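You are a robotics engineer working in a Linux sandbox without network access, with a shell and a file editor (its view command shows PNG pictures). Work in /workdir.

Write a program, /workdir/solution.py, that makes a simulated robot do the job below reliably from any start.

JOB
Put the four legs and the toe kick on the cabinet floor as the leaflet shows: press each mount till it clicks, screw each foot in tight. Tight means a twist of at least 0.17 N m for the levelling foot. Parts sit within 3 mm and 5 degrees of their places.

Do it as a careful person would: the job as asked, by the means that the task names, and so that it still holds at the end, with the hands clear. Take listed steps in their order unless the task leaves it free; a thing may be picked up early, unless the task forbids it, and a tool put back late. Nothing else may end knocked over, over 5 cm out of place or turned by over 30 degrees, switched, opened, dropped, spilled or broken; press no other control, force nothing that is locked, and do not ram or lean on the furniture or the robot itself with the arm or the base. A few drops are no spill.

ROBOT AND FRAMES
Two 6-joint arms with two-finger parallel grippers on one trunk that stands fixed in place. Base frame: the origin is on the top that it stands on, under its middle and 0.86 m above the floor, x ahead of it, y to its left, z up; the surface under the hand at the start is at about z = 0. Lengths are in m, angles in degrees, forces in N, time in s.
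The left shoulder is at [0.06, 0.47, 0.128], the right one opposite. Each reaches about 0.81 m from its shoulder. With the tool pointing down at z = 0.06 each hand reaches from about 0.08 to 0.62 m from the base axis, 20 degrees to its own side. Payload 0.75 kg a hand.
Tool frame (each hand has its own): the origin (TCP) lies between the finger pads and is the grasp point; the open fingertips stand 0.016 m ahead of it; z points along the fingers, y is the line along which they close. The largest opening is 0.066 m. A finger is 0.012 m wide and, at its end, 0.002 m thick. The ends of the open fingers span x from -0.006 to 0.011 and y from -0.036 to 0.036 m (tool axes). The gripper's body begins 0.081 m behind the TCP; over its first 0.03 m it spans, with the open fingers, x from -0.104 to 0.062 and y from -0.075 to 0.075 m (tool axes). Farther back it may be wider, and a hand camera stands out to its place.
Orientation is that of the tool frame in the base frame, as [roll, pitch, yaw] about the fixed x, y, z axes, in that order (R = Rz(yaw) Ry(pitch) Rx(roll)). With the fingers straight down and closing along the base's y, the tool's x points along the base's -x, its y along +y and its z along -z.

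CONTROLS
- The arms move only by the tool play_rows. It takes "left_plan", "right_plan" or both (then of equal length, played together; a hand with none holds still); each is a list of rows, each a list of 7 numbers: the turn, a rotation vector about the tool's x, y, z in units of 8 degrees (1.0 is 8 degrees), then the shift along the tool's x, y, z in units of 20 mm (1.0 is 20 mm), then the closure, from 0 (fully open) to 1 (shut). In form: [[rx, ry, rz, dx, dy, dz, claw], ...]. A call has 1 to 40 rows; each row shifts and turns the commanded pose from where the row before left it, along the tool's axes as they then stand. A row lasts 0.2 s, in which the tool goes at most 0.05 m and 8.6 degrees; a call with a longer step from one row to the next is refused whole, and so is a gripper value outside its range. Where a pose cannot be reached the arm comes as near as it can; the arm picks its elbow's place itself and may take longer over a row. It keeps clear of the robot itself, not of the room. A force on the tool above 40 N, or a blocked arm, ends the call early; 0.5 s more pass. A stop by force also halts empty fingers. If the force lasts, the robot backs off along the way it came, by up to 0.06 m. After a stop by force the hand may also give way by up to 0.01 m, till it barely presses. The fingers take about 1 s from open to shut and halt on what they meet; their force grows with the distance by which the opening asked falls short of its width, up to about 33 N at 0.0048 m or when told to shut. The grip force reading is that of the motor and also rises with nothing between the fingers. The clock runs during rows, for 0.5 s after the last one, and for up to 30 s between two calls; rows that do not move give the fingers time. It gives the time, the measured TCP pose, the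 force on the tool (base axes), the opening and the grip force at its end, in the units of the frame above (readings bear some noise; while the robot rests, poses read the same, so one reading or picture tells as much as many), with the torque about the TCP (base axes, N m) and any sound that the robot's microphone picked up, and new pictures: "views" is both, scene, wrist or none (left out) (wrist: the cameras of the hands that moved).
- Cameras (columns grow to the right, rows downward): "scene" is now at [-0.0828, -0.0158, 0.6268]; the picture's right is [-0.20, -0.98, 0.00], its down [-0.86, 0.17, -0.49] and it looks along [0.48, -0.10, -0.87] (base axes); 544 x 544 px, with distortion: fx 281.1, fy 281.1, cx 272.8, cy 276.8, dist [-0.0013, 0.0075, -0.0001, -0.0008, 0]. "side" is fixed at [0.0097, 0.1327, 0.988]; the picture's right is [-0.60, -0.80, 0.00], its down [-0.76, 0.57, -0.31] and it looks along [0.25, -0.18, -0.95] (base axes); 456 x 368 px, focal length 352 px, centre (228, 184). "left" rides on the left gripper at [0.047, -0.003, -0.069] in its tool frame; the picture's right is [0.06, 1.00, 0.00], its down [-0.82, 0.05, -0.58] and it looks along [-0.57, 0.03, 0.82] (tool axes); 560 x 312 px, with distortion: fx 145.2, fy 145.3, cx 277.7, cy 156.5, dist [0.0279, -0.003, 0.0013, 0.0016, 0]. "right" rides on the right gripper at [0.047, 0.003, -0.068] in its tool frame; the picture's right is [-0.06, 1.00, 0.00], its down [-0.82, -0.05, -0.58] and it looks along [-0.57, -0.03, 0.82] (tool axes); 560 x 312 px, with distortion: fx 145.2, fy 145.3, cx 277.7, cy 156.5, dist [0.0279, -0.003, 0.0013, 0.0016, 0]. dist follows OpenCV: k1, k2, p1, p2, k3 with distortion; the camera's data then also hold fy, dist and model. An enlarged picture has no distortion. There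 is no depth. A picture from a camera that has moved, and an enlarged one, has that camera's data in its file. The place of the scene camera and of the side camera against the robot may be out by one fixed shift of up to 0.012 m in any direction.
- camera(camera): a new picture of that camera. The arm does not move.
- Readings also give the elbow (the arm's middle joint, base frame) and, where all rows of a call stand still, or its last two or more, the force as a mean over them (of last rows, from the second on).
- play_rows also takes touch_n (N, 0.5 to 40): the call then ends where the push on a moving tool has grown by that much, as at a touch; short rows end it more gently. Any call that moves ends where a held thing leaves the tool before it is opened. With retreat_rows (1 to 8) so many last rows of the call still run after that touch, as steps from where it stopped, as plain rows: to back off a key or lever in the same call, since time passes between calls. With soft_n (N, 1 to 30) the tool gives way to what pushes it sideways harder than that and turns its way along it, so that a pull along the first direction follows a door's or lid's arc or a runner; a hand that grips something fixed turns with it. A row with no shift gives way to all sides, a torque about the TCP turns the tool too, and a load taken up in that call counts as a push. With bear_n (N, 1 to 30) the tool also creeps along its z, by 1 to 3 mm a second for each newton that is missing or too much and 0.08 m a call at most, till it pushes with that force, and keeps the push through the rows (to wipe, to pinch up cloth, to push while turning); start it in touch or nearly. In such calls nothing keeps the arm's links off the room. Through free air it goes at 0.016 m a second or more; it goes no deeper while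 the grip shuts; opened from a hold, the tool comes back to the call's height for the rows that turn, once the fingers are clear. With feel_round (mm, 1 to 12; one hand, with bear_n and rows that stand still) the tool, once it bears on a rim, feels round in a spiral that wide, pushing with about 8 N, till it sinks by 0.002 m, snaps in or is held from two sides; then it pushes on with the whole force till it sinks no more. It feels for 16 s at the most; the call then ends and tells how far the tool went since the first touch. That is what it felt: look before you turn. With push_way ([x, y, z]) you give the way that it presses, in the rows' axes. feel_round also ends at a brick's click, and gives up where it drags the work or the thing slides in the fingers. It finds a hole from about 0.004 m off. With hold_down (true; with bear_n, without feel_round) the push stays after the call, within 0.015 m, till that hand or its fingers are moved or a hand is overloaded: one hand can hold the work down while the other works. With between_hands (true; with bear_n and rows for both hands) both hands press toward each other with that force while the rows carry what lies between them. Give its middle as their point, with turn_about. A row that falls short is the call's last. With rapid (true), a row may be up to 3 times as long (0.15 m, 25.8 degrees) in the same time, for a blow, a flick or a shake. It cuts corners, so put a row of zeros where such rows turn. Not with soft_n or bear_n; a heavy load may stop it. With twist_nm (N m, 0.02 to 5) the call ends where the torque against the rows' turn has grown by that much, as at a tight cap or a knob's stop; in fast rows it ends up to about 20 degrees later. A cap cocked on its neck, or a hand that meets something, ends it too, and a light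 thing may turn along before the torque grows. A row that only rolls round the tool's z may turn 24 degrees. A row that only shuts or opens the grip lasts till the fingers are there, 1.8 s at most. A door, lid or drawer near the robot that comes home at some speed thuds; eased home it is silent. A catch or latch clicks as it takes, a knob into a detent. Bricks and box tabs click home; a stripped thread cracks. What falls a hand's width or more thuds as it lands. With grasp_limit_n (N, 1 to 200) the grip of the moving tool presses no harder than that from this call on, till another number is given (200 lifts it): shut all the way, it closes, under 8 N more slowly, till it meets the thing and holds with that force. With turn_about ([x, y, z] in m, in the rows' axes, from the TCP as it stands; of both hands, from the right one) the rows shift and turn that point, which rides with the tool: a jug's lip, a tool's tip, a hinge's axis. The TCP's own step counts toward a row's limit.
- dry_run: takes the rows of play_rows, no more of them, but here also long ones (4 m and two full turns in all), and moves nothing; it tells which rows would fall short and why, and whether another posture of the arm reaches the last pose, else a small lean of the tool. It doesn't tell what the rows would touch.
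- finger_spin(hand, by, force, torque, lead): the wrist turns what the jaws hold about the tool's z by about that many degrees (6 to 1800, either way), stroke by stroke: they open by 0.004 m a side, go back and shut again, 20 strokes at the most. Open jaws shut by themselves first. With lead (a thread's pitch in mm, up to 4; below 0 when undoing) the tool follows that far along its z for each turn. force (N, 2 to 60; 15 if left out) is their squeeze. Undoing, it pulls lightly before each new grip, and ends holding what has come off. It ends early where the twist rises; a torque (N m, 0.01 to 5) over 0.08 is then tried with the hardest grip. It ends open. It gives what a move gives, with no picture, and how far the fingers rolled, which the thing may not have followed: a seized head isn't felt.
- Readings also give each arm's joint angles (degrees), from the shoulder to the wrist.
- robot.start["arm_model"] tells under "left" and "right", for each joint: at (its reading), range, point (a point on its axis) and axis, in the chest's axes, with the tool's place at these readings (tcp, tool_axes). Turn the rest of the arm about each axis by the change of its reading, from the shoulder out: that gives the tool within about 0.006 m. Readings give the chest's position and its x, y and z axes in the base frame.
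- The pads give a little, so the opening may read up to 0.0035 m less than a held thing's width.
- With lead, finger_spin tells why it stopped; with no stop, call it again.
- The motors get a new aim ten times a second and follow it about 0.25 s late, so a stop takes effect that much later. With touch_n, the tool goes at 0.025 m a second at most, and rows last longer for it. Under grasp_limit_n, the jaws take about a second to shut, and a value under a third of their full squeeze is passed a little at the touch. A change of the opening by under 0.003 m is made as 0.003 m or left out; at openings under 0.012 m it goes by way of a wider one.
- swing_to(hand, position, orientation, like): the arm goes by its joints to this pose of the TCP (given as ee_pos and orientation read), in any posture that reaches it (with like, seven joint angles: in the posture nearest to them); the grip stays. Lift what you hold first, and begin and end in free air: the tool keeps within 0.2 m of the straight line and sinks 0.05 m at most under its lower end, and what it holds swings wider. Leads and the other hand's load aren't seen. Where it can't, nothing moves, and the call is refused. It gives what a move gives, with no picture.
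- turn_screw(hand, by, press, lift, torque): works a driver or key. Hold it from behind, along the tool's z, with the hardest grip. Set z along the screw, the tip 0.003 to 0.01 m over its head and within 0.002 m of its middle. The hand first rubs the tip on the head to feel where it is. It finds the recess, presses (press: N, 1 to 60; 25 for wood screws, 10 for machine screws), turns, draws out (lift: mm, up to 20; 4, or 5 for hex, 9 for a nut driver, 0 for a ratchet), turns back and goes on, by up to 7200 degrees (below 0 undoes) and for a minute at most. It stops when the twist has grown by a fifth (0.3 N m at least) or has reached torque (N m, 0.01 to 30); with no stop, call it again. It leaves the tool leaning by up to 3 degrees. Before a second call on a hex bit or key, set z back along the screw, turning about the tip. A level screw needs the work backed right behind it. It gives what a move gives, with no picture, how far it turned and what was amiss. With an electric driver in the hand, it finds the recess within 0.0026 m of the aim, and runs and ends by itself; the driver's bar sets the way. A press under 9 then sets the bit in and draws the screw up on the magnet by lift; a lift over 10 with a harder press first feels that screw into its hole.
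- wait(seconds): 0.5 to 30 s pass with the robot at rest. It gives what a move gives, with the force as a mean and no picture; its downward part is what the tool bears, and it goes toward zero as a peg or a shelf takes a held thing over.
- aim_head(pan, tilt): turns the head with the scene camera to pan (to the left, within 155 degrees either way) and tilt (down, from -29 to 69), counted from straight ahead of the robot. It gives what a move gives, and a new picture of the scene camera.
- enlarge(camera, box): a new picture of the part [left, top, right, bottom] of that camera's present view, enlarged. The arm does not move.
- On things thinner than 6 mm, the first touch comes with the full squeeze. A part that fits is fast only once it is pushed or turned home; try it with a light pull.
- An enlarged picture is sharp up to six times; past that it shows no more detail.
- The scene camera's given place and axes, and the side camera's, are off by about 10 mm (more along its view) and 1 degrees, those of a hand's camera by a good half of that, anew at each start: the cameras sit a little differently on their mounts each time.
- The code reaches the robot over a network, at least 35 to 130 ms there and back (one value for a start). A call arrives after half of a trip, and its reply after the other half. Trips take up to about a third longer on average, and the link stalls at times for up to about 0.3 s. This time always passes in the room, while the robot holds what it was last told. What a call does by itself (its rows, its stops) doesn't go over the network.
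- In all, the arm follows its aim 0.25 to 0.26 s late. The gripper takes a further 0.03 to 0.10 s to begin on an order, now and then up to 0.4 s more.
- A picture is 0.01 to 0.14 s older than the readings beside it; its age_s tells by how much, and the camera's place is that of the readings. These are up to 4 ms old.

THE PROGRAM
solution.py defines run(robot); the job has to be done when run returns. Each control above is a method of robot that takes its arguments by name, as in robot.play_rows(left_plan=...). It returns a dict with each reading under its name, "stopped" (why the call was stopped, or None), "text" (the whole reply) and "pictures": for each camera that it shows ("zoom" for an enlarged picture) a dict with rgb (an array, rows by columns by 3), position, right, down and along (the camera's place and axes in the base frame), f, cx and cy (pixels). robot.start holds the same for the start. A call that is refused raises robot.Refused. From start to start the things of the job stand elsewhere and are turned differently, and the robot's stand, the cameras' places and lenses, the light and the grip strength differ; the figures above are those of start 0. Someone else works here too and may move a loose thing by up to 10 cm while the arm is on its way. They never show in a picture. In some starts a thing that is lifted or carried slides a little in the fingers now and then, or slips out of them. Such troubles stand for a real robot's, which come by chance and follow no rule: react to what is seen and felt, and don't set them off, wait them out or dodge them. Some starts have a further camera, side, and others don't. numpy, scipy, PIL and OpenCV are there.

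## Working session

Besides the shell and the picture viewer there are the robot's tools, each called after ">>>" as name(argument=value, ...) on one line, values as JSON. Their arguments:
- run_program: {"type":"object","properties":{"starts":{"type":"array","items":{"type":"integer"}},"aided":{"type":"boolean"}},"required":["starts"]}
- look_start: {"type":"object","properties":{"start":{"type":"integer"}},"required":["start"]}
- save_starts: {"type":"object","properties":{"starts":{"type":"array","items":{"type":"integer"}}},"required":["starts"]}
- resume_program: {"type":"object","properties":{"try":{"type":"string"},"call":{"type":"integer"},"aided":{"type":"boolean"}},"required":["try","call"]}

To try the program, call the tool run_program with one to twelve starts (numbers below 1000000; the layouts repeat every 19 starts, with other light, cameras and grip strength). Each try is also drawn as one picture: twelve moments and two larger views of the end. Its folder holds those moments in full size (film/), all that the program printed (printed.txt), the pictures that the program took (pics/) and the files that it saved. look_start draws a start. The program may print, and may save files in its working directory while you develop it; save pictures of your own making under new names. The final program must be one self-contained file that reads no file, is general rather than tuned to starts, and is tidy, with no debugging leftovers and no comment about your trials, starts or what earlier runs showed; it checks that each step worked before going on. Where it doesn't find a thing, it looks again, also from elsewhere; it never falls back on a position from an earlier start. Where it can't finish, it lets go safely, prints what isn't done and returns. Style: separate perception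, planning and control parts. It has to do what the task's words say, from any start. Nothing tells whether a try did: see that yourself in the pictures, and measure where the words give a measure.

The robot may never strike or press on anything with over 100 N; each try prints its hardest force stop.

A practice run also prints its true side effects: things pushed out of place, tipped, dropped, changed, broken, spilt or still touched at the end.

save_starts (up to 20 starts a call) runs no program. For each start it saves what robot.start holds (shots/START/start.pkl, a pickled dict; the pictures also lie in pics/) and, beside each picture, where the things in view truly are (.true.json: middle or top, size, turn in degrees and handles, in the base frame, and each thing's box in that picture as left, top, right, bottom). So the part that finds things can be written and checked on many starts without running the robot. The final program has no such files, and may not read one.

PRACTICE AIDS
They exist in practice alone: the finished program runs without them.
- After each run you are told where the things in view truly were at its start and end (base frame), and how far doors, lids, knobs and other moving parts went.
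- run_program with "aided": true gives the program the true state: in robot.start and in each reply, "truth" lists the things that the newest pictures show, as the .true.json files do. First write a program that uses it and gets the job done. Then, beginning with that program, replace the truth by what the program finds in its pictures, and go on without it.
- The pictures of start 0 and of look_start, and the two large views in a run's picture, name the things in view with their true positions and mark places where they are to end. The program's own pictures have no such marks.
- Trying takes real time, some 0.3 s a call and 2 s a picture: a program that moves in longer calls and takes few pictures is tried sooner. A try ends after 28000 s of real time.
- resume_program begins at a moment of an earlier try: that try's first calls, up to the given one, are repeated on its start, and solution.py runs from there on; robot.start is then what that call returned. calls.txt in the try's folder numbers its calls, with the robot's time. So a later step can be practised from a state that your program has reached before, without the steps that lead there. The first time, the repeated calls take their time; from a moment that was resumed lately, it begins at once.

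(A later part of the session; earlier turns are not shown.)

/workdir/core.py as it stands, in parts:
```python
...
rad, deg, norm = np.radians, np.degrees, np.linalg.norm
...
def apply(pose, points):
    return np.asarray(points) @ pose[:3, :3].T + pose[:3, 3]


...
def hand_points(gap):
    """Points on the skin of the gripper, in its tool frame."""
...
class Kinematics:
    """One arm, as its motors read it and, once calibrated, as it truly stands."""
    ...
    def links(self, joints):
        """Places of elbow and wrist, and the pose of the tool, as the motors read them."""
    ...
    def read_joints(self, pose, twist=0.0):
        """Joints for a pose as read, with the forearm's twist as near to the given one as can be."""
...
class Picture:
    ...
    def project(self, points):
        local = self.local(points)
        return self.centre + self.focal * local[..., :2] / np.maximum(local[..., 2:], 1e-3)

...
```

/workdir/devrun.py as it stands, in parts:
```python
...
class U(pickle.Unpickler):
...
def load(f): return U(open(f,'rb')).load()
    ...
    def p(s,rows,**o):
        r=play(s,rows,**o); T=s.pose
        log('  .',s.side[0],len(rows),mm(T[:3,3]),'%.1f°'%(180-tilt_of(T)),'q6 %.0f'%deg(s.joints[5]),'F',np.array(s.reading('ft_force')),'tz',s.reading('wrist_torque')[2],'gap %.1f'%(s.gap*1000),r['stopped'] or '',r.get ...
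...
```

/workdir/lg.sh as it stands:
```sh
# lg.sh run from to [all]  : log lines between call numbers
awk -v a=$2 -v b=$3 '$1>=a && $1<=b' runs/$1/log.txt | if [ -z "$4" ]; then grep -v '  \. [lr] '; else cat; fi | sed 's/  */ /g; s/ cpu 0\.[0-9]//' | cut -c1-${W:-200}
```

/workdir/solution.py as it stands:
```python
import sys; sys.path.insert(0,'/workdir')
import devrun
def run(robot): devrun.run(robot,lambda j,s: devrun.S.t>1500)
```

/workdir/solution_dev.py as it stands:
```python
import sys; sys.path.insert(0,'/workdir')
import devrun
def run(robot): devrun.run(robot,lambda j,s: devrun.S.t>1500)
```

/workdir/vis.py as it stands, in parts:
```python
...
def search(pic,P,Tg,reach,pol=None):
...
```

```bash
cd /workdir; export OMP_NUM_THREADS=1; python - <<'E'
import pickle,re
from core import *
D=pickle.load(open('runs/030_start0/dry.pkl','rb'))
m=Kinematics('right')
def segd(p,a,b):
    t=np.clip((p-a)@(b-a)/((b-a)@(b-a)),0,1); return norm(p-a-t[...,None]*(b-a),axis=-1)
for z,lean,side,roll,t,path in D:
    g=re.search(r'\(row (\d+): ([^;]*);',t)
    if not g: print(z,lean,side,roll,t[:80]); continue
    k=int(g.group(1))-1; p=path[k]; q=m.read_joints(p)
    e,w,_=m.links(q); P=apply(p,hand_points(0.066))
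    col=segd(P,m.shoulder*[1,1,0],m.shoulder); up=segd(P,m.shoulder,e)
    print(z,lean,side,roll,'r %.2f'%norm((p[:3,3]-m.shoulder)[:2]),g.group(2)[-22:],deg(q).round(),'wrist r %.3f z %.3f d %.3f'%(norm((w-m.shoulder)[:2]),w[2],norm(w-m.shoulder)),'col %.3f up %.3f'%(col.min(),up.min()),(hand_points(.066)[col.argmin()]*1000).round())
E
```

```text
0.025 -30 0 0 r 0.11  meet the robot's body [ 45.  -7. 148.   0.  68.   0.] wrist r 0.210 z 0.198 d 0.221 col 0.089 up 0.091 [ 62.   0. -66.]
0.025 -30 0 90 r 0.14  meet the robot's body [ 45.  -2. 143.   0.  69.  90.] wrist r 0.240 z 0.198 d 0.250 col 0.102 up 0.113 [  2. -35.  16.]
0.025 -30 0 170 r 0.10  meet the robot's body [ 45.  -9. 150.   0.  68. 170.] wrist r 0.200 z 0.198 d 0.212 col 0.063 up 0.054 [-104.  -22.  -94.]
0.025 0 0 0 r 0.13  meet the robot's body [ 45. -30. 160.  -0.  50.   0.] wrist r 0.130 z 0.225 d 0.162 col 0.068 up 0.069 [ 62.   0. -66.]
0.025 0 0 90 r 0.17  meet the robot's body [ 45. -20. 154.  -0.  47.  90.] wrist r 0.170 z 0.225 d 0.196 col 0.095 up 0.095 [  0. -75. -81.]
0.025 0 0 170 r 0.14  meet the robot's body [ 45. -28. 159.  -0.  49. 170.] wrist r 0.140 z 0.225 d 0.170 col 0.029 up 0.028 [-113.  -22. -117.]
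0.025 20 0 0 r 0.19  meet the robot's body [ 45. -30. 163.  -0.  27.   0.] wrist r 0.122 z 0.213 d 0.148 col 0.100 up 0.106 [ 62.   0. -92.]
0.025 20 0 90 r 0.21  meet the robot's body [ 45. -24. 160.  -0.  25.  90.] wrist r 0.142 z 0.213 d 0.165 col 0.102 up 0.104 [   0.  -75. -111.]
0.025 20 0 170 r 0.24  meet the robot's body [ 45. -17. 154.   0.  23. 170.] wrist r 0.172 z 0.213 d 0.191 col 0.092 up 0.097 [-113.  -22. -117.]
0.025 40 0 0 r 0.21  meet the robot's body [ 45. -30. 173.  -0.  -3.   0.] wrist r 0.082 z 0.178 d 0.096 col 0.062 up 0.050 [  37.   15. -230.]
0.025 40 0 90 r 0.23  meet the robot's body [ 45. -24. 170.  -0.  -6.  90.] wrist r 0.102 z 0.178 d 0.113 col 0.075 up 0.065 [ -15.  -37. -230.]
0.025 40 0 170 r 0.27  meet the robot's body [ 45. -14. 163.  -0.  -8. 170.] wrist r 0.142 z 0.178 d 0.150 col 0.104 up 0.095 [ -37.  -15. -230.]
0.025 0 30 0 r 0.13  meet the robot's body [  7. -15. 157.  27.  61. -56.] wrist r 0.164 z 0.198 d 0.178 col 0.070 up 0.075 [ 62.  20. -66.]
0.025 0 30 90 r 0.17  meet the robot's body [ 15.  -9. 151.  30.  58.  39.] wrist r 0.197 z 0.198 d 0.209 col 0.096 up 0.097 [ 35. -75. -81.]
0.025 0 30 170 r 0.13  meet the robot's body [  7. -15. 157.  27.  61. 114.] wrist r 0.164 z 0.198 d 0.178 col 0.050 up 0.054 [-104.  -22.  -94.]
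0.025 25 30 0 r 0.19  meet the robot's body [  5. -13. 160.  53.  51. -89.] wrist r 0.154 z 0.182 d 0.163 col 0.100 up 0.102 [ 62.  20. -92.]
0.025 25 30 90 r 0.21  meet the robot's body [  9. -10. 157.  56.  49.   3.] wrist r 0.169 z 0.182 d 0.178 col 0.097 up 0.102 [  35.  -75. -111.]
0.025 25 30 170 r 0.23  meet the robot's body [ 13.  -7. 154.  57.  47.  85.] wrist r 0.186 z 0.182 d 0.194 col 0.100 up 0.116 [-113.  -22. -117.]
0.06 -30 0 0 r 0.12  meet the robot's body [ 45. -12. 144.  -0.  78.  -0.] wrist r 0.220 z 0.233 d 0.244 col 0.101 up 0.099 [ 62.   0. -66.]
0.06 -30 0 90 r 0.15  meet the robot's body [ 45.  -6. 138.   0.  78.  90.] wrist r 0.250 z 0.233 d 0.271 col 0.112 up 0.119 [  2. -35.  16.]
0.06 -30 0 170 r 0.11  meet the robot's body [ 45. -14. 146.   0.  78. 170.] wrist r 0.210 z 0.233 d 0.235 col 0.093 up 0.068 [-104.  -22.  -94.]
0.06 0 0 0 r 0.12  meet the robot's body [ 45. -40. 157.  -0.  63.   0.] wrist r 0.120 z 0.260 d 0.178 col 0.058 up 0.058 [ 62.   0. -66.]
0.06 0 0 90 r 0.16  meet the robot's body [ 45. -29. 151.  -0.  58.  90.] wrist r 0.160 z 0.260 d 0.207 col 0.086 up 0.086 [  0. -75. -81.]
0.06 0 0 170 r 0.12  meet the robot's body [ 45. -40. 157.  -0.  63. 170.] wrist r 0.120 z 0.260 d 0.178 col 0.030 up 0.025 [-104.  -22.  -94.]
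0.06 20 0 0 r 0.13  meet the robot's body [ 45. -59. 166.  -0.  53.   0.] wrist r 0.062 z 0.248 d 0.135 col 0.040 up 0.040 [ 62.   0. -92.]
0.06 20 0 90 r 0.18  meet the robot's body [ 45. -41. 160.  -0.  41.  90.] wrist r 0.112 z 0.248 d 0.164 col 0.072 up 0.072 [   0.  -75. -111.]
0.06 20 0 170 r 0.18  meet the robot's body [ 45. -41. 160.  -0.  41. 170.] wrist r 0.112 z 0.248 d 0.164 col 0.032 up 0.032 [-113.  -22. -117.]
0.06 40 0 0 r 0.20  meet the robot's body [ 45. -48. 170.   0.  17.   0.] wrist r 0.072 z 0.213 d 0.111 col 0.074 up 0.071 [  37.   15. -185.]
0.06 40 0 90 r 0.22  meet the robot's body [ 45. -40. 167.   0.  12.  90.] wrist r 0.092 z 0.213 d 0.125 col 0.090 up 0.080 [ -15.  -37. -185.]
0.06 40 0 170 r 0.27  meet the robot's body [ 45. -24. 160.   0.   5. 170.] wrist r 0.142 z 0.213 d 0.165 col 0.107 up 0.109 [-113.  -22. -117.]
0.06 0 30 0 r 0.11  meet the robot's body [  3. -27. 156.  23.  73. -53.] wrist r 0.149 z 0.233 d 0.182 col 0.050 up 0.051 [ 62.  20. -66.]
0.06 0 30 90 r 0.16  meet the robot's body [ 13. -18. 150.  27.  68.  43.] wrist r 0.189 z 0.233 d 0.216 col 0.088 up 0.087 [ 35. -75. -81.]
0.06 0 30 170 r 0.11  meet the robot's body [  3. -27. 156.  23.  73. 117.] wrist r 0.149 z 0.233 d 0.182 col 0.047 up 0.046 [-104.  -22.  -94.]
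0.06 25 30 0 r 0.14  meet the robot's body [-11. -31. 163.  39.  69. -84.] wrist r 0.120 z 0.217 d 0.149 col 0.054 up 0.056 [ 62.  20. -92.]
0.06 25 30 90 r 0.19  meet the robot's body [  5. -22. 157.  46.  59.  13.] wrist r 0.154 z 0.217 d 0.178 col 0.078 up 0.078 [  35.  -75. -111.]
0.06 25 30 170 r 0.20  meet the robot's body [  7. -21. 156.  47.  57.  94.] wrist r 0.161 z 0.217 d 0.184 col 0.077 up 0.081 [-113.  -22. -117.]
```

```bash
cd /workdir; W=170 sh lg.sh 029_start1 280 345 | grep -v "plan pick\|relax\|withdraw" | head -90
```

```text
 283 362.5 LOC in_hand tube share 0.79/81 at [186.5 -85.8 78.5] tilt 0.7 d [-0.2 -0.5 2.3] 1.0° TRUE [191. -75. 78.] tilt 0 yaw -54.0 err [ -4.5 -10.8 0.5]
 283 362.5 let_go right 0.0516 
 284 363.8 grip 0.0516 
 286 367.2 check_seat right tube0 
 287 367.2 LOC at_panel panel share 1.00/117 at [284.8 -36.6 32.1] tilt 0.1 d [ 0.2 -0.1 0.1] 0.1° TRUE [289. -26. 23.] tilt 0 yaw -178.0 err [ -4.2 -10.6 0.1]
 288 367.2 LOC at_placed tube share 0.87/93 at [186.5 -85.8 78.6] tilt 1.0 d [-0.6 0. -0.2] 1.0° TRUE [191. -75. 78.] tilt 1 yaw -54.0 err [ -4.5 -10.8 0.6]
 288 367.2 == STEP tube home 5 placed 5
 288 367.2 pick [tube@[346. 218. 54.]/1° tube@[ 498. -275. 54.]/1° tube@[352. 143. 54.]/1°] [tube1 tube2 tube3] 
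 290 372.3 LOC at_loose tube share 0.86/101 at [ 499.8 -277.1 53.8] tilt 0.2 d [ 2.3 -1.8 0.2] 0.2° TRUE [ 504. -267. 54.] tilt 0 yaw -150.0 err [ -4.2 -10.1 -0.2]
 292 374.5 LOC at_loose tube share 0.93/113 at [ 499.9 -277.3 53.6] tilt 0.3 d [ 0.1 -0.2 -0.2] 0.3° TRUE [ 504. -267. 54.] tilt 0 yaw -150.0 err [ -4.1 -10.3 -0.4]
 292 374.5 close_in right [ 500. -277.3 85.6]/0°/-171 
 292 374.5 approach [ 500. -277.3 85.6]/0°/-171 [0.0, -0.0, 0.035] 3 0.001 
 295 378.2 grip 0 
 298 381.4 LOC in_hand tube share 0.89/109 at [ 498.6 -277.3 112.8] tilt 0.4 d [ 0.2 -0.5 1.1] 0.9° TRUE [ 502. -267. 113.] tilt 0 yaw -149.0 err [ -3.4 -10.3 -0.2]
 298 381.4 == STEP tube home 5 placed 5
 298 381.4 deliver right [tube1 tube2 tube3] 
 298 381.4 plan put Move(0.1 right [386.5 -76.7 109.2]/0°/-147 52 tube1)
 298 381.4 insert right Move(0.1 right [386.5 -76.7 109.2]/0°/-147 52 tube1) 
 298 381.4 line_up right tube1 [386.5 -76.7 109.2]/0°/-147 
 299 384.1 !! TROUBLE the right arm did not get where it should
 299 384.1 !! TROUBLE the right arm did not get where it should
 299 384.1 !! TROUBLE the right arm did not get where it should
 299 384.1 back_off 
 299 384.1 take_stock tube 
 309 389.2 SEAT mount@[379. 47. 40.]/0° share 0.59 colour 0.99 sight 1.00 
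 309 389.2 SEAT mount@[384. -77. 41.]/0° share 0.93 colour 0.98 sight 1.00 
 309 389.2 SEAT mount@[179. 38. 40.]/0° share 0.55 colour 0.99 sight 1.00 
 309 389.2 SEAT tube@[184. -86. 79.]/0° share 0.33 colour 0.49 sight 0.80 LACKS
 309 389.2 SEARCH panel [282.8 -36.6 32. ]/179°/-177 TRUE [289. -26. 23.] tilt 0 yaw -178.0 err [ -6.2 -10.6 0. ]
 309 389.2 toe kick@[440. -51. 55.]/0° q 1.00 TRUE [462. -40. 54.] tilt 0 yaw -90.0 err [ -7.9 -10.7 1. ]
 309 389.2 tube@[346. 218. 54.]/1° q 0.81 TRUE [351. 232. 54.] tilt 0 yaw 145.0 err [ -4.7 -14.2 -0.3]
 309 389.2 tube@[352. 143. 54.]/1° q 0.73 TRUE [356. 156. 54.] tilt 0 yaw -106.0 err [ -4.2 -13.2 -0.3]
 309 389.2 foot@[ 436. -324. 30.]/3° q 0.68 TRUE [ 440. -314. 30.] tilt 4 yaw -96.0 err [-4.1 -9.8 0.5]
 309 389.2 foot@[464. 202. 30.]/2° q 0.63 TRUE [473. 218. 32.] tilt 0 yaw -90.0 err [ -9. -15.5 -1.6]
 309 389.2 foot@[413. 143. 30.]/2° q 0.62 TRUE [419. 157. 32.] tilt 0 yaw -90.0 err [ -6.3 -14.2 -1.6]
 309 389.2 foot@[ 416. -248. 30.]/1° q 0.61 TRUE [ 419. -237. 32.] tilt 0 yaw -90.0 err [ -3.3 -10.5 -1.7]
 309 389.2 == STEP tube home 4 placed 5
 309 389.2 deliver right [tube1 tube2 tube3] 
 309 389.2 !! TROUBLE the tube is not in the fingers
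 309 389.2 back_off 
 309 389.2 take_stock tube 
 318 393.9 SEAT mount@[379. 47. 40.]/0° share 0.59 colour 0.99 sight 1.00 
 318 393.9 SEAT mount@[384. -77. 41.]/0° share 0.93 colour 0.98 sight 1.00 
 318 393.9 SEAT mount@[179. 38. 40.]/0° share 0.51 colour 0.99 sight 1.00 
 318 393.9 SEAT tube@[184. -86. 79.]/0° share 0.36 colour 0.49 sight 0.83 LACKS
 318 393.9 SEARCH cpu 1.5 panel [282.8 -36.6 32. ]/179°/-177 TRUE [289. -26. 23.] tilt 0 yaw -178.0 err [ -6.2 -10.6 0. ]
 318 393.9 toe kick@[440. -51. 55.]/0° q 1.00 TRUE [462. -40. 54.] tilt 0 yaw -90.0 err [ -7.9 -10.7 1. ]
 318 393.9 tube@[346. 218. 54.]/1° q 0.82 TRUE [351. 232. 54.] tilt 0 yaw 145.0 err [ -4.7 -14.2 -0.3]
 318 393.9 foot@[ 436. -324. 30.]/3° q 0.70 TRUE [ 440. -314. 30.] tilt 4 yaw -96.0 err [-4.1 -9.8 0.5]
 318 393.9 tube@[352. 143. 54.]/1° q 0.69 TRUE [356. 156. 54.] tilt 0 yaw -106.0 err [ -4.2 -13.2 -0.3]
 318 393.9 foot@[464. 202. 30.]/2° q 0.64 TRUE [473. 218. 32.] tilt 0 yaw -90.0 err [ -9. -15.6 -1.6]
 318 393.9 foot@[ 416. -247. 30.]/1° q 0.61 TRUE [ 419. -237. 32.] tilt 0 yaw -90.0 err [ -3.4 -10.4 -1.7]
 318 393.9 foot@[413. 143. 30.]/2° q 0.60 TRUE [419. 157. 32.] tilt 0 yaw -90.0 err [ -6.3 -14.2 -1.6]
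 318 393.9 tube@[ 489. -245. 54.]/1° q 0.84 TRUE [ 495. -236. 54.] tilt 0 yaw -126.0 err [-6.2 -8.9 -0.3]
 318 393.9 tube@[195. -87. 72.]/2° q 0.51 TRUE [191. -75. 78.] tilt 1 yaw -54.0 err [ 3.7 -11.7 -6.2]
 318 393.9 == STEP tube home 4 placed 4
 318 393.9 pick [tube@[346. 218. 54.]/1° tube@[352. 143. 54.]/1° tube@[ 489. -245. 54.]/1° tube@[195. -87. 72.]/2°] [tube0 tube1 tube2 tube3] 
 320 403.0 LOC at_loose tube share 0.96/113 at [345.1 221.6 54.1] tilt 0.0 d [-1.2 3.8 0.4] 0.0° TRUE [351. 232. 54.] tilt 0 yaw 145.0 err [ -5.9 -10.4 0.1]
 322 404.8 LOC at_loose tube share 0.95/118 at [345.5 221.8 53.8] tilt 0.1 d [ 0.4 0.2 -0.2] 0.1° TRUE [351. 232. 54.] tilt 0 yaw 145.0 err [ -5.5 -10.2 -0.2]
 322 404.8 close_in left [345.6 221.8 85.8]/0°/144 
 322 404.8 approach [345.6 221.8 85.8]/0°/144 [0.0, -0.0, 0.035] 3 0.001 
 327 410.7 grip 0 
 330 414.2 LOC in_hand tube share 0.85/99 at [343.3 222.9 113.7] tilt 0.3 d [0.2 0.3 0.9] 0.5° TRUE [349. 233. 114.] tilt 0 yaw 145.0 err [ -5.7 -10.1 -0.3]
 330 414.2 == STEP tube home 4 placed 4
 330 414.2 deliver left [tube0 tube1 tube2 tube3] 
 330 414.2 plan put Move(0.1 left [178.5 37.8 109.3]/0°/107 52 tube2)
 330 414.2 insert left Move(0.1 left [178.5 37.8 109.3]/0°/107 52 tube2) 
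 330 414.2 line_up left tube2 [178.5 37.8 109.3]/0°/107 
 332 419.4 LOC at_panel panel share 1.00/78 at [284.6 -36.6 32.1] tilt 0.1 d [1.8 0. 0.1] 0.1° TRUE [289. -26. 23.] tilt 0 yaw -178.0 err [ -4.4 -10.6 0.1]
 333 419.4 LOC at_placed mount share 0.83/112 at [181.3 38.5 40.8] tilt 0.0 d [ 0.2 -0.2 0.3] 0.2° TRUE [186. 50. 40.] tilt 0 yaw -116.0 err [ -4.7 -11.5 0.8]
 334 419.4 LOC in_hand tube share 0.84/99 at [189.3 4.2 113.2] tilt 0.2 d [-0.1 -0.1 -0.1] 0.2° TRUE [194. 15. 113.] tilt 1 yaw 108.0 err [ -4.7 -10.8 0.2]
 336 421.6 LOC in_hand tube share 0.84/99 at [178.7 39.3 114.4] tilt 0.4 d [0.1 0.2 0.1] 0.3° TRUE [183. 50. 114.] tilt 1 yaw 108.0 err [ -4.3 -10.7 0.4]
 336 421.6 approach [180.9 38.2 134.4]/0°/107 [0.0, 0.0, 0.012] 2 0.0006 
 338 423.9 press [180.9 38.2 109.4]/0°/107 27 [0.181, 0.038, 0.078] 
```

```bash
cd /workdir; export OMP_NUM_THREADS=1; python - <<'E'
import cv2
from core import *
import devrun
D=devrun.load('runs/029_start1/ov/0309_survey.pkl'); p=D['picture']; t=D['table']
im=cv2.imread('runs/029_start1/ov/0309_survey.jpg'); print(im.shape)
c=p.project(t.panel.place).astype(int)
cv2.imwrite('view/a.png',cv2.resize(im[max(0,c[1]-300):c[1]+330,max(0,c[0]-330):c[0]+330],None,fx=1.4,fy=1.4))
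E
```

```text
(745, 1772, 3)
```

View /workdir/view/a.png

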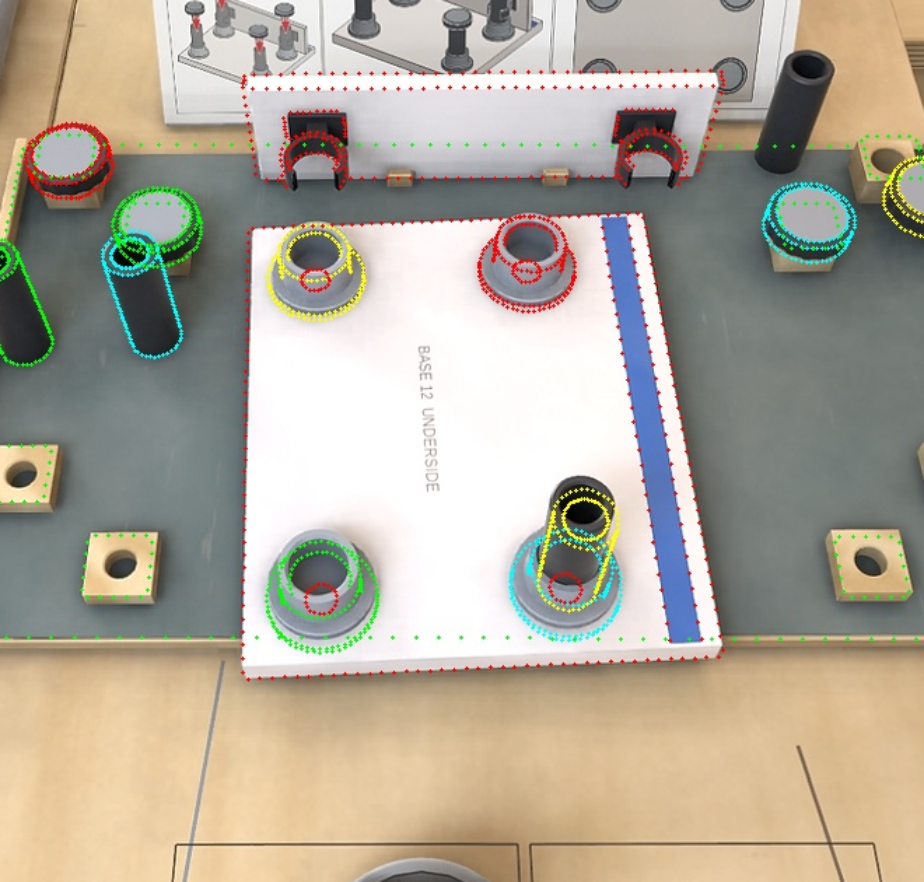

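```bash
cd /workdir; W=175 sh lg.sh 029_start0 398 470 all | grep -v "plan pick\|relax\|withdraw\|LOC from_head" | head -100
```

```text
 398 450.2 . r 2 [481.2 -96.7 85.4] 10.2° q6 -53 F [12.1 10. 1.6] tz -0.04 gap 33.9 
 399 451.2 . r 2 [482.3 -95.8 88.5] 10.4° q6 -53 F [-3.3 -2.5 -3.7] tz -0.06 gap 33.9 
 399 451.2 grip 0 
 400 452.3 . r 1 [482.3 -95.4 88.9] 10.5° q6 -53 F [ 4.8 3.4 -0.3] tz 0.06 gap 11.6 
 401 454.3 . r 7 [481.6 -98.1 143.5] 9.8° q6 -51 F [-14.1 -12.2 -6.1] tz 0.05 gap 11.6 
 403 454.3 LOC in_hand toe kick share 0.78/225 at [444.7 -96.7 106.9] tilt 0.7 d [-0. -0.4 0.3] 0.4° TRUE [462. -93. 108.] tilt 1 yaw -91.0 err [-2.8 -3.7 -1. ]
 403 454.3 == STEP toe kick home 8 placed 8
 403 454.3 deliver right [toe kick0] 
 403 454.3 plan put Move(0.3 right [370.4 -96. 108.4]/10°/-89 34 toe kick0)
 403 454.3 insert right Move(0.3 right [370.4 -96. 108.4]/10°/-89 34 toe kick0) 
 403 454.3 line_up right toe kick0 [370.4 -96. 108.4]/10°/-89 
 404 456.8 . r 8 [372.1 -94. 180.6] 9.6° q6 -44 F [10. 10. 1.4] tz 0.09 gap 11.6 
 405 456.8 LOC at_panel panel share 1.00/20 at [287.9 -94.5 32.1] tilt 0.0 d [-0.6 -0. 0.1] 0.0° TRUE [291. -90. 23.] tilt 0 yaw -90.0 err [-3.1 -4.5 0.1]
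 407 456.8 LOC at_placed tube share 0.84/93 at [ 333. -194.2 78.9] tilt 0.3 d [-0.4 -0. -0.2] 0.3° TRUE [ 336. -190. 78.] tilt 0 yaw -20.0 err [-3. -4.2 0.9]
 409 456.8 LOC at_placed tube share 0.89/84 at [331.7 5.6 79.3] tilt 0.6 d [-0.4 0.2 -0.1] 0.7° TRUE [336. 10. 78.] tilt 0 yaw 54.0 err [-4.3 -4.4 1.3]
 411 456.8 LOC in_hand toe kick share 0.84/224 at [336. -93.3 143.5] tilt 1.4 d [ 1.2 -0.2 -0.7] 1.2° TRUE [352. -89. 146.] tilt 1 yaw -90.0 err [-1.5 -4.2 -2.2]
 412 458.9 . r 3 [366.5 -93.6 166.4] 11.0° q6 -45 F [ 9.3 10.8 0.6] tz -0.03 gap 11.6 
 414 458.9 LOC in_hand toe kick share 0.86/227 at [329.9 -92.6 129.9] tilt 0.5 d [ 0.2 -0.3 -0.2] 0.4° TRUE [346. -88. 132.] tilt 1 yaw -89.0 err [-1.6 -4.5 -2. ]
 414 458.9 approach [368.9 -95.1 155.4]/10°/-89 [0.0, 0.0, 0.012] 2 0.0006 
 415 460.3 . r 2 [369.6 -95.5 164.2] 11.1° q6 -45 F [1.2 1.8 1.5] tz -0.07 gap 11.6 
 416 461.3 . r 2 [369.1 -96. 156.2] 10.7° q6 -45 F [0.1 1.4 1.4] tz -0.05 gap 11.6 
 417 462.2 . r 2 [369.4 -95.5 154.6] 10.7° q6 -45 F [-6.8 -6.1 -3.6] tz -0.06 gap 11.6 
 418 463.2 . r 2 [369.4 -95.4 154.6] 10.7° q6 -45 F [-6.7 -6.6 -4.6] tz -0.04 gap 11.6 
 419 464.1 . r 2 [369.4 -95.3 154.6] 10.7° q6 -45 F [-3.2 -5. -3.1] tz 0.01 gap 11.6 
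 419 464.1 press [368.9 -95.1 108.4]/10°/-89 10 None 
 420 465.1 . r 2 [369.2 -95.7 151.8] 10.7° q6 -45 F [3.5 2.4 4.1] tz 0.13 gap 11.6 
 421 466.0 . r 2 [369.6 -95.8 149. ] 10.7° q6 -45 F [4.8 2.5 3.5] tz 0.14 gap 11.6 
 422 467.0 . r 2 [369.7 -96. 147.5] 10.6° q6 -45 F [4.4 2. 4.7] tz 0.18 gap 11.6 
 423 467.9 . r 2 [369.5 -96.3 146.4] 10.6° q6 -45 F [3.1 1.3 3.9] tz 0.18 gap 11.6 
 424 468.9 . r 2 [369.5 -96.6 144.9] 10.6° q6 -45 F [2.7 1.3 4.6] tz 0.09 gap 11.6 
 425 469.8 . r 2 [369.6 -96.6 143.6] 10.5° q6 -45 F [3.9 0.2 6.3] tz 0.16 gap 11.6 
 426 470.8 . r 2 [369.9 -96.8 142.8] 10.4° q6 -45 F [ 3.6 -0.7 6.1] tz 0.17 gap 11.6 
 427 471.8 . r 2 [369.9 -97.3 140.5] 10.1° q6 -45 F [4.2 0.1 8.7] tz 0.2 gap 11.6 
 428 472.7 . r 2 [370.1 -97.3 140.3] 10.1° q6 -45 F [ 6.1 1.1 13.9] tz 0.26 gap 11.6 
 429 473.7 . r 2 [370. -97.2 140.4] 10.1° q6 -45 F [ 5.6 4.7 -1.7] tz 0.04 gap 11.6 
 431 473.7 LOC in_hand toe kick share 0.45/106 at [333.3 -93.2 102.5] tilt 3.9 d [-0.1 3.2 -1.3] 4.5° TRUE [349. -89. 107.] tilt 7 yaw -89.0 err [-1.2 -4.3 -4.5]
 431 473.7 LOC in_hand toe kick share 0.51/137 at [332.3 -98. 105.2] tilt 5.8 d [-1.1 -1.6 1.4] 6.4° cpu 1.0 TRUE [349. -89. 107.] tilt 7 yaw -89.0 err [-2.2 -8.9 -2. ]
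 432 477.7 . r 7 [368.7 -96.9 199. ] 10.4° q6 -44 F [-0.3 -1.9 -7.3] tz 0.08 gap 11.6 
 432 477.7 line_up right toe kick0 [368.9 -95.1 108.4]/10°/-89 
 433 478.9 . r 3 [369. -95.1 182.1] 10.9° q6 -44 F [1.7 2.2 1.1] tz -0.07 gap 11.6 
 434 478.9 LOC at_panel panel share 1.00/40 at [288.5 -94.5 33. ] tilt 0.0 d [0.6 0. 1. ] 0.0° TRUE [291. -90. 23.] tilt 0 yaw -90.0 err [-2.5 -4.5 1. ]
 436 478.9 LOC at_placed tube share 0.66/54 at [ 333.7 -194.2 79.6] tilt 0.3 d [-0.3 0. -0.2] 0.3° TRUE [ 336. -190. 78.] tilt 0 yaw -20.0 err [-2.3 -4.2 1.6]
 438 478.9 LOC at_placed tube share 0.85/98 at [332.3 5.5 79.8] tilt 0.5 d [-0.5 0.2 -0.3] 0.5° TRUE [336. 10. 78.] tilt 0 yaw 54.0 err [-3.7 -4.5 1.8]
 440 478.9 LOC in_hand toe kick share 0.80/239 at [332. -91.4 147.8] tilt 7.5 d [0.9 4.3 0.7] 1.0° TRUE [348. -87. 149.] tilt 8 yaw -89.0 err [-1.5 -4.1 -1.4]
 441 481.7 . r 4 [369.6 -93.9 168.2] 3.3° q6 -40 F [ -7.5 -10.7 -6. ] tz 0.08 gap 11.6 
 443 481.7 LOC in_hand toe kick share 0.82/237 at [333.5 -94.2 133.1] tilt 0.1 d [0.3 0. 0.1] 0.2° TRUE [349. -89. 134.] tilt 1 yaw -90.0 err [-1. -5.1 -0.8]
 443 481.7 approach [369. -93.9 154.9]/3°/-90 [0.0, 0.0, 0.012] 2 0.0006 
 444 483.1 . r 2 [368.7 -92.2 161. ] 3.7° q6 -40 F [0. 0. 0.3] tz 0.05 gap 11.6 
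 445 484.0 . r 2 [368.9 -94.3 151.7] 3.2° q6 -41 F [ 9.6 10.3 0.2] tz -0.07 gap 11.6 
 446 485.0 . r 2 [370. -94.4 154.9] 3.5° q6 -41 F [ 5.7 7.5 -1.9] tz -0.07 gap 11.6 
 447 486.0 . r 2 [369.6 -95.4 154.6] 3.2° q6 -41 F [ 8.3 10.1 0.9] tz 0.06 gap 11.6 
 448 486.9 . r 2 [369.5 -94.6 154.6] 3.3° q6 -41 F [ 2. 1.5 -2.1] tz -0.01 gap 11.6 
 449 487.9 . r 2 [369.1 -93.9 154.7] 3.4° q6 -41 F [ 0. -1.7 -4.7] tz -0.05 gap 11.6 
 449 487.9 press [369. -93.9 107.9]/3°/-90 10 None 
 450 488.8 . r 2 [366.4 -94.3 153.3] 3.4° q6 -41 F [4.2 3.9 0.9] tz 0.0 gap 11.6 
 451 489.8 . r 2 [366.6 -94. 153.1] 3.5° q6 -41 F [0.6 0.4 0.1] tz -0.02 gap 11.6 
 452 490.7 . r 2 [366.4 -94.5 151.7] 3.3° q6 -41 F [-6. -6.7 -0.6] tz 0.0 gap 11.6 
 453 491.7 . r 2 [366.5 -94.5 151.7] 3.3° q6 -41 F [-4.6 -4.9 1.9] tz -0.01 gap 11.6 
 454 492.6 . r 2 [366.5 -94.5 151.7] 3.3° q6 -41 F [-6.7 -7.8 2.9] tz 0.05 gap 11.6 
 455 493.6 . r 2 [366.7 -94.4 151.4] 3.1° q6 -41 F [-5.8 -6.8 5.6] tz 0.01 gap 11.6 
 456 494.5 . r 2 [366.8 -94.4 151.4] 3.1° q6 -41 F [-3.1 -2.8 11. ] tz 0.02 gap 11.6 
 457 495.6 . r 2 [366.9 -94.1 151.4] 3.2° q6 -41 F [7.5 8.9 2.4] tz -0.01 gap 11.6 
 459 495.6 LOC in_hand toe kick share 0.79/231 at [330.1 -94.5 117.5] tilt 0.6 d [-0.6 0.3 0.8] 0.4° TRUE [346. -90. 118.] tilt 2 yaw -90.0 err [-1.4 -4.3 -0.6]
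 460 498.0 . r 7 [365.2 -94.3 211.9] 3.7° q6 -40 F [ -9.3 -10.3 -7.4] tz 0.1 gap 11.6 
 460 498.0 line_up right toe kick0 [369. -93.9 107.9]/3°/-90 
 461 499.6 . r 5 [370.4 -94.9 182.3] 3.2° q6 -40 F [1.2 2.5 1.3] tz -0.02 gap 11.6 
 462 499.6 LOC at_panel panel share 1.00/23 at [288.1 -94.5 32.1] tilt 0.0 d [-0.4 -0. 0.1] 0.0° TRUE [291. -90. 23.] tilt 0 yaw -90.0 err [-2.9 -4.5 0.1]
 464 499.6 LOC at_placed tube share 0.82/92 at [ 333.2 -194.2 78.6] tilt 0.3 d [-0.3 0. -0.2] 0.3° TRUE [ 336. -190. 78.] tilt 0 yaw -20.0 err [-2.8 -4.2 0.6]
 466 499.6 LOC at_placed tube share 0.88/97 at [332.2 5.5 78.8] tilt 0.4 d [-0.2 0.2 -0.1] 0.4° TRUE [336. 10. 78.] tilt 0 yaw 54.0 err [-3.8 -4.5 0.8]
 468 499.6 LOC in_hand toe kick share 0.83/247 at [333.6 -95.2 146.8] tilt 0.4 d [-0.1 -0.5 -1.3] 0.2° TRUE [350. -91. 149.] tilt 1 yaw -91.0 err [-1.9 -4.2 -2.3]
 469 501.9 . r 3 [370. -94.7 165.8] 3.0° q6 -40 F [1.8 1.4 2.8] tz -0.05 gap 11.6 
```

```bash
cd /workdir; for k in 0 11 2 7; do echo "== $k"; awk '/== STEP toe kick/{f=1} /== STEP foot/{f=0} f' runs/029_start$k/log.txt | grep -A14 "  press \[" | grep "press\|  \. [lr] 2\|in_hand" | sed 's/  */ /g' | awk '/press/{printf "\n%s %s %s %s |",$1,$4,$5,$6} /\. [lr] 2/{gsub(/[][]/," "); printf " (%s,%s,%s)",$6,$7,$8} /in_hand/{printf " => %s",$0}' | cut -c1-520; echo; done
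```

```text
== 0

419 [368.9 -95.1 108.4]/10°/-89 | (369.2,-95.7,151.8) (369.6,-95.8,149.) (369.7,-96.,147.5) (369.5,-96.3,146.4) (369.5,-96.6,144.9) (369.6,-96.6,143.6) (369.9,-96.8,142.8) (369.9,-97.3,140.5) (370.1,-97.3,140.3) (370.,-97.2,140.4) =>  431 473.7 LOC in_hand toe kick share 0.45/106 at [333.3 -93.2 102.5] tilt 3.9 d [-0.1 3.2 -1.3] 4.5° cpu 0.8 TRUE [349. -89. 107.] tilt 7 yaw -89.0 err [-1.2 -4.3 -4.5] =>  431 473.7 LOC in_hand toe kick share 0.51/137 at [332.3 -98. 105.2] tilt 5.8 d [-1.1 -1.6 1.4] 6.4° cpu 1.0 TRUE
449 [369. -93.9 107.9]/3°/-90 | (366.4,-94.3,153.3) (366.6,-94.,153.1) (366.4,-94.5,151.7) (366.5,-94.5,151.7) (366.5,-94.5,151.7) (366.7,-94.4,151.4) (366.8,-94.4,151.4) (366.9,-94.1,151.4) =>  459 495.6 LOC in_hand toe kick share 0.79/231 at [330.1 -94.5 117.5] tilt 0.6 d [-0.6 0.3 0.8] 0.4° cpu 0.3 TRUE [346. -90. 118.] tilt 2 yaw -90.0 err [-1.4 -4.3 -0.6]
478 [369.4 -93.9 107.3]/2°/-90 | (368.6,-94.,154.9) (368.3,-94.8,153.5) (368.6,-94.5,153.3) (368.3,-94.9,152.6) (368.,-95.8,152.2) (368.8,-95.6,151.4) (369.,-95.6,151.2) (369.7,-95.2,145.) (370.2,-94.2,142.2) (370.2,-94.1,141.9) (370.2,-94.1,142.) =>  491 519.9 LOC in_hand toe kick share 0.37/99 at [331.5 -97.9 104.9] tilt 1.5 d [-1.8 -3.2 -1.9] 1.2° cpu 0.7 TRUE [349. -92. 109.] tilt 6 yaw -91.0 err [-3. -6.1 -4.4]
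520 [370.4 -95.6 106.6]/8°/-90 | (369.6,-96.3,150.) (369.5,-96.1,149.1) (369.6,-96.1,148.4) (369.5,-96.3,147.9) (369.3,-96.9,147.6) (369.5,-96.,144.8) (369.8,-95.9,143.5) (369.8,-95.4,142.4) (370.,-95.6,135.5) (369.8,-95.8,129.3) (369.9,-96.,126.3) (370.,-95.8,124.) (370.,-96.,121.5) (370.1,-95.7,118.9)

== 11

431 [369.1 84. 109.5]/9°/90 | (369.3,84.6,150.3) (369.1,84.7,146.7) (369.2,84.8,144.6) (369.2,84.6,143.) (369.1,84.8,141.1) (368.9,83.9,140.4) (369.1,84.2,136.9) (368.9,84.6,133.4) (369.1,84.3,129.6) (369.3,84.5,126.1) (369.7,84.1,122.5) (369.5,84.3,118.2) (369.2,84.7,113.6) (369.5,83.3,111.2)

== 2

427 [427.7 -41.7 105.7]/39°/89 | (428.6,-42.5,150.4) (428.6,-42.5,148.3) (429.,-42.7,145.5) (428.9,-42.5,142.5) (428.9,-42.3,139.6) (428.7,-42.5,137.) (428.6,-42.5,134.1) (428.6,-42.5,131.) (428.6,-42.3,127.6) (428.5,-42.6,124.7) (428.4,-42.4,120.7) (428.3,-42.2,117.5) (428.3,-42.2,115.5) (428.2,-41.9,112.3)

== 7

428 [423.5 19.4 102.9]/40°/-90 | (423.4,20.,145.2) (424.7,19.4,142.2) (424.2,19.4,138.6) (424.3,19.9,135.6) (424.3,20.,132.6) (423.9,20.3,130.) (424.2,20.,126.4) (424.4,20.4,123.2) (424.4,20.5,119.5) (424.5,20.2,116.6) (424.4,20.4,113.6) (424.4,19.7,110.5) (424.4,19.7,107.8) (424.5,19.8,105.3)
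```

```bash
cd /workdir; cat presslog.py; python presslog.py 029_start0 029_start11 029_start2 029_start7 | cut -c1-170
```

```text
import sys,re
for run in sys.argv[1:]:
    on=False;ctx=''
    for l in open('runs/%s/log.txt'%run):
        w=l.split()
        if len(w)<3: continue
        if w[2] in('insert','press_home','set_down'): ctx=w[2]+' '+(w[-1] if w[2]!='set_down' else '')
        if w[2]=='press':
            g=[float(x) for x in re.search(r'\[(.*?)\]',l).group(1).split()]; on=True; out=[]; hd='%s %s %s %s'%(run[4:],w[0],ctx,l.split(']')[1].split()[0])
        elif on and w[2]=='.':
            p,F=[[float(x) for x in m.split()] for m in re.findall(r'\[(.*?)\]',l)[:2]]
            out.append('%.1f(%.0f%s)'%(p[2]-g[2],F[2],'!' if 'snap' in l else 'S' if 'stopped' in l else '')); last=p
        elif on:
            on=False; print(hd,' '.join(out),'dxy %.1f %.1f'%(last[0]-g[0],last[1]-g[1]) if out else '')
start0 73 insert mount2) /0°/-164 8.9(2) 4.6(3) 1.0(5) 0.3(12) 0.2(18) 0.0(21) -0.4(24!) dxy 0.3 -0.1
start0 107 insert mount0) /0°/-164 10.9(1) 8.2(3) 5.8(3) 3.2(3) 0.6(4) 0.3(8) -0.1(16) -0.2(17) -0.3(21) -0.7(25!) dxy 0.2 -0.5
start0 151 insert mount3) /10°/0 11.4(4) 10.0(4) 9.5(5) 3.4(2) 1.7(5) 1.6(6) 1.2(13) 1.0(16) 0.5(20!) dxy -0.2 -0.2
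start0 188 insert mount1) /19°/105 10.4(2) 7.6(2) 4.9(3) 1.5(3) 1.2(7) 1.0(11) 1.0(14) 0.8(17) 0.3(20!) dxy -0.3 -0.2
start0 232 insert tube0) /1°/-135 22.5(4) 20.4(4) 19.5(10) 17.7(12) 17.1(13) 16.0(16) 15.0(19) 13.4(20) 12.5(21) 7.9(21) 6.5(20) 5.3(21) 0.5(20) 0.4(24) 0.4(27) dxy 0.0 -
start0 272 insert tube2) /0°/-104 22.6(3) 20.3(6) 20.3(12) 17.5(6) 16.4(11) 13.5(11) 10.9(12) 8.3(13) 6.2(12) 4.0(12) 1.6(11) 0.8(17) 0.7(24) 0.7(27) dxy 0.3 -0.4
start0 315 insert tube3) /1°/104 20.7(6) 17.5(8) 15.5(9) 14.7(8) 13.7(11) 9.3(9) 5.5(12) 3.2(12) 0.5(14) 0.4(17) 0.4(18) 0.3(24) 0.3(28) dxy -0.1 0.5
start0 353 insert tube1) /1°/59 20.9(2) 20.0(4) 19.6(8) 18.9(4) 17.6(11) 17.3(11) 16.5(11) 13.6(14) 13.1(18) 6.8(16) 5.1(19) 5.0(18) 0.3(20) 0.3(20) 0.2(24) 0.1(21) 0.1(2
start0 419 insert kick0) /10°/-89 43.4(4) 40.6(4) 39.1(5) 38.0(4) 36.5(5) 35.2(6) 34.4(6) 32.1(9) 31.9(14) dxy 1.2 -2.2
start0 449 insert kick0) /3°/-90 45.4(1) 45.2(0) 43.8(-1) 43.8(2) 43.8(3) 43.5(6) 43.5(11) dxy -2.2 -0.5
start0 478 insert kick0) /2°/-90 47.6(-0) 46.2(0) 46.0(0) 45.3(1) 44.9(-3) 44.1(1) 43.9(6) 37.7(2) 34.9(8) 34.6(12) dxy 0.8 -0.2
start0 520 insert kick0) /8°/-90 43.4(3) 42.5(4) 41.8(3) 41.3(2) 41.0(5) 38.2(3) 36.9(6) 35.8(5) 28.9(5) 22.7(2) 19.7(2) 17.4(1) 14.9(2) 12.3(3) 9.8(2) 7.9(4) 6.9(5) 1.8(
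start0 581 insert foot0) /0°/-164 17.6(4) 14.4(2) 13.5(3) 10.5(3) 9.5(11) dxy -0.1 -0.3
start0 664 insert foot2) /0°/-44 21.0(4) 19.3(3) 18.4(4) 15.9(3) 13.4(4) 10.9(3) 9.0(8) 8.9(12) dxy -0.3 0.0
start0 798 insert foot3) /0°/60 21.0(3) 19.0(2) 16.2(3) 13.7(2) 11.8(4) 9.4(6) 9.2(11) dxy -0.1 0.0
start0 905 insert foot1) /0°/-164 21.3(1) 19.0(3) 15.8(4) 12.9(2) 9.8(3) 9.3(4) 9.4(4) 9.4(-0) 9.4(1) 9.4(5) 9.3(9) dxy 0.1 0.9
start11 72 insert mount2) /0°/-88 11.0(2) 8.9(4) 6.5(3) 4.4(3) 2.2(3) 1.0(6) 0.6(10) 0.5(14) 0.6(18) -0.3(23!) dxy 0.0 0.4
start11 110 insert mount3) /2°/-178 10.3(4) 7.0(3) 3.4(3) 1.1(6) 0.8(11) 0.7(14) 0.7(19) 0.6(21!) dxy 0.7 -0.1
start11 143 insert mount1) /0°/-103 12.0(2) 9.7(6) 6.1(2) 2.7(3) 1.4(8) 1.3(10) 1.0(14) 0.8(16) 0.8(19) 0.2(24!) dxy -0.2 -0.1
start11 184 insert mount0) /25°/15 10.8(2) 9.4(4) 7.1(3) 4.6(4) 1.7(4) 1.4(6) 0.8(11) 0.5(14) 0.1(18!) dxy 0.0 0.3
start11 232 insert tube3) /0°/105 20.0(2) 18.5(9) 18.0(11) 16.7(13) 16.3(16) 15.7(15) 14.6(18) 12.5(20) 10.8(20) 10.0(22) 5.8(21) 2.6(23) -0.3(25) -0.4(29) dxy 0.0 0.4
start11 271 insert tube1) /1°/120 23.3(3) 20.4(3) 19.6(5) 19.5(12) 19.4(15) 15.2(14) 13.4(17) 11.5(17) 9.7(17) 7.7(16) 6.0(17) 4.1(17) 1.7(16) 0.0(19) 0.0(21) -0.1(25) -0
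start11 316 insert tube2) /0°/-119 21.9(2) 19.7(5) 19.5(8) 17.6(7) 16.8(10) 14.1(8) 12.8(12) 11.6(12) 10.7(12) 5.8(13) 2.7(12) 0.7(13) -0.1(14) -0.2(18) -0.2(23) -0.2(25)
start11 363 insert tube0) /1°/-118 22.7(2) 20.6(4) 19.7(5) 18.9(8) 17.4(11) 17.0(12) 15.5(16) 14.5(17) 11.5(18) 8.1(18) 5.2(18) 2.5(18) -0.3(19) -0.3(22) -0.4(26) -0.7(30
start11 431 insert kick0) /9°/90 40.8(1) 37.2(1) 35.1(1) 33.5(1) 31.6(2) 30.9(2) 27.4(2) 23.9(2) 20.1(3) 16.6(1) 13.0(2) 8.7(1) 4.1(1) 1.7(1) -0.2(4) -0.8(4) -1.0(9) -0.9
start11 491 insert foot1) /0°/166 17.7(3) 13.6(2) 8.5(4) 8.5(13) dxy -0.2 0.3
start11 621 insert foot2) /0°/-59 17.7(5) 15.6(3) 13.3(4) 11.2(4) 9.0(7) 9.0(11) dxy 0.0 0.0
start11 760 insert foot0) /0°/0 20.8(2) 17.8(2) 16.8(3) 15.1(3) 13.9(3) 12.1(2) 11.6(3) 11.2(3) 9.1(3) 9.1(7) 9.0(9) dxy -0.3 -0.8
start11 893 insert foot3) /0°/45 17.6(3) 13.9(4) 10.3(3) 8.7(10) 8.7(13) dxy 0.2 0.1
start2 75 insert mount2) /2°/-104 9.4(3) 5.8(4) 1.3(3) 0.6(12) 0.2(15) 0.1(17) -1.1(20!) dxy 0.1 0.2
start2 109 insert mount0) /0°/-90 10.1(4) 8.9(5) 3.1(4) 1.2(9) 1.1(10) 1.0(10) 0.9(14) 0.0(18!) dxy 0.1 0.1
start2 145 insert mount3) /9°/-148 9.3(2) 4.9(2) 1.3(4) 0.9(10) 0.6(12) 0.2(16) -0.8(21!) dxy 0.5 0.2
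start2 180 insert mount1) /19°/120 10.0(3) 8.8(5) 4.2(3) 1.5(6) 1.3(9) 1.1(11) 1.0(13) 0.8(18) -0.2(21!) dxy -0.4 0.1
start2 227 insert tube2) /0°/-120 22.4(3) 20.4(2) 19.6(8) 19.5(13) 16.7(10) 16.0(14) 14.0(17) 13.3(17) 9.3(15) 5.4(17) 1.0(17) -0.3(23) -0.3(24) -0.4(28) dxy 0.3 -0.5
start2 272 insert tube0) /0°/-134 20.7(2) 18.7(7) 17.5(8) 16.1(9) 15.7(10) 11.1(9) 10.5(12) 7.0(12) 3.7(13) 0.8(12) 0.4(14) 0.3(19) 0.1(23) -0.3(26) -0.4(30) dxy 0.1 -0.7
start2 318 insert tube3) /1°/105 19.2(1) 18.7(8) 16.9(11) 15.4(14) 14.7(15) 14.2(16) 11.5(19) 8.5(18) 5.3(18) 2.7(18) -0.3(20) -0.3(24) -0.4(20) -0.4(28) dxy 0.7 0.6
start2 362 insert tube1) /0°/104 22.0(2) 19.1(6) 17.5(8) 17.2(9) 15.9(11) 14.8(14) 14.6(15) 9.9(14) 7.0(16) 4.7(16) 2.9(16) 1.5(16) 0.6(16) -0.2(17) -0.3(21) -0.4(28) dxy
start2 427 insert kick0) /39°/89 44.7(1) 42.6(2) 39.8(1) 36.8(1) 33.9(1) 31.3(2) 28.4(1) 25.3(1) 21.9(2) 19.0(3) 15.0(1) 11.8(2) 9.8(1) 6.6(2) 3.4(1) 0.2(2) -0.7(4) -0.9(
start2 493 insert foot3) /0°/45 18.2(4) 15.0(4) 12.8(4) 10.0(4) 8.5(10) 8.5(11) dxy -0.6 -0.2
start2 580 insert foot2) /0°/-59 19.7(3) 16.5(3) 13.2(3) 10.3(4) 9.1(10) 9.1(12) dxy 0.0 -0.1
start2 716 insert foot0) /0°/-15 20.8(2) 19.3(2) 18.0(2) 17.1(3) 12.6(2) 12.5(1) 9.3(2) 9.3(7) 9.4(10) dxy -1.0 0.0
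start2 851 insert foot1) /1°/0 26.5(2) 25.5(-1) 23.9(-2) 21.4(-4) 20.7(-1) 15.3(3) 12.8(2) 9.8(2) 8.8(8) 8.9(12) dxy -1.1 -0.1
start7 74 insert mount2) /0°/-76 12.3(3) 9.8(3) 9.0(6) 3.4(3) 1.6(5) 1.5(7) 1.2(11) 1.2(13) 0.2(17!) dxy 0.2 -0.1
start7 113 insert mount0) /1°/-137 8.8(2) 3.8(2) 1.5(8) 1.1(12) 1.0(14) 0.9(16) 0.2(21!) dxy -0.3 0.2
start7 150 insert mount3) /0°/88 10.4(4) 8.6(5) 5.6(3) 2.4(3) 1.0(7) 0.8(8) 0.6(12) 0.5(19) 0.4(20) -0.5(25!) dxy 0.3 -0.1
start7 186 insert mount1) /0°/103 9.6(4) 5.9(1) 2.9(3) 2.5(6) 1.3(11) 1.1(13) 0.9(17) 0.7(19) 0.6(19) -1.1(23!) dxy -0.1 0.1
start7 232 insert tube3) /1°/117 22.1(3) 19.1(4) 18.6(10) 17.2(11) 17.0(13) 15.3(13) 15.2(14) 14.2(18) 12.8(18) 11.7(19) 7.1(22) 5.0(21) 3.9(20) -1.1(19) -1.1(26) -1.2(27
start7 273 insert tube1) /0°/133 22.2(2) 20.0(3) 18.5(5) 18.2(8) 15.9(7) 15.9(9) 14.5(11) 14.2(12) 10.7(13) 6.9(13) 3.2(13) -0.3(13) -0.4(18) -0.4(20) -0.5(25) -0.5(26) -
start7 319 insert tube2) /0°/-137 19.7(6) 18.4(7) 18.1(8) 16.1(7) 15.2(8) 13.7(14) 12.0(14) 11.0(13) 6.3(16) 3.5(14) 2.3(15) 0.2(17) 0.2(20) 0.2(22) 0.1(30) dxy 0.0 -0.2
start7 365 insert tube0) /0°/-136 20.5(1) 19.3(6) 18.9(9) 16.7(9) 16.5(12) 14.8(18) 14.3(20) 13.5(20) 8.1(20) 6.5(21) 5.4(21) -0.3(20) -0.4(23) -0.4(23) -0.5(30) dxy 0.2 
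start7 428 insert kick0) /40°/-90 42.3(2) 39.3(1) 35.7(2) 32.7(2) 29.7(3) 27.1(2) 23.5(2) 20.3(2) 16.6(2) 13.7(1) 10.7(2) 7.6(1) 4.9(2) 2.4(1) -0.2(3) -1.2(3) -1.5(7) -1.
start7 489 insert foot3) /0°/58 18.6(3) 13.2(3) 8.7(5) 8.7(12) dxy 0.2 -0.1
start7 579 insert foot0) /0°/-167 20.4(2) 18.3(-0) 17.9(4) 13.8(3) 10.5(4) 8.8(6) 8.8(8) 8.8(7) 8.8(4) 8.8(15) dxy 0.1 -0.8
start7 709 insert foot2) /4°/-151 20.4(0) 18.9(3) 18.0(3) 12.9(1) 8.7(4) 8.7(10) dxy 0.6 -0.2
start7 839 insert foot1) /15°/13 17.8(-1) 15.8(0) 15.3(1) 12.6(4) 9.0(6) 9.0(11) dxy -0.1 -0.9
```

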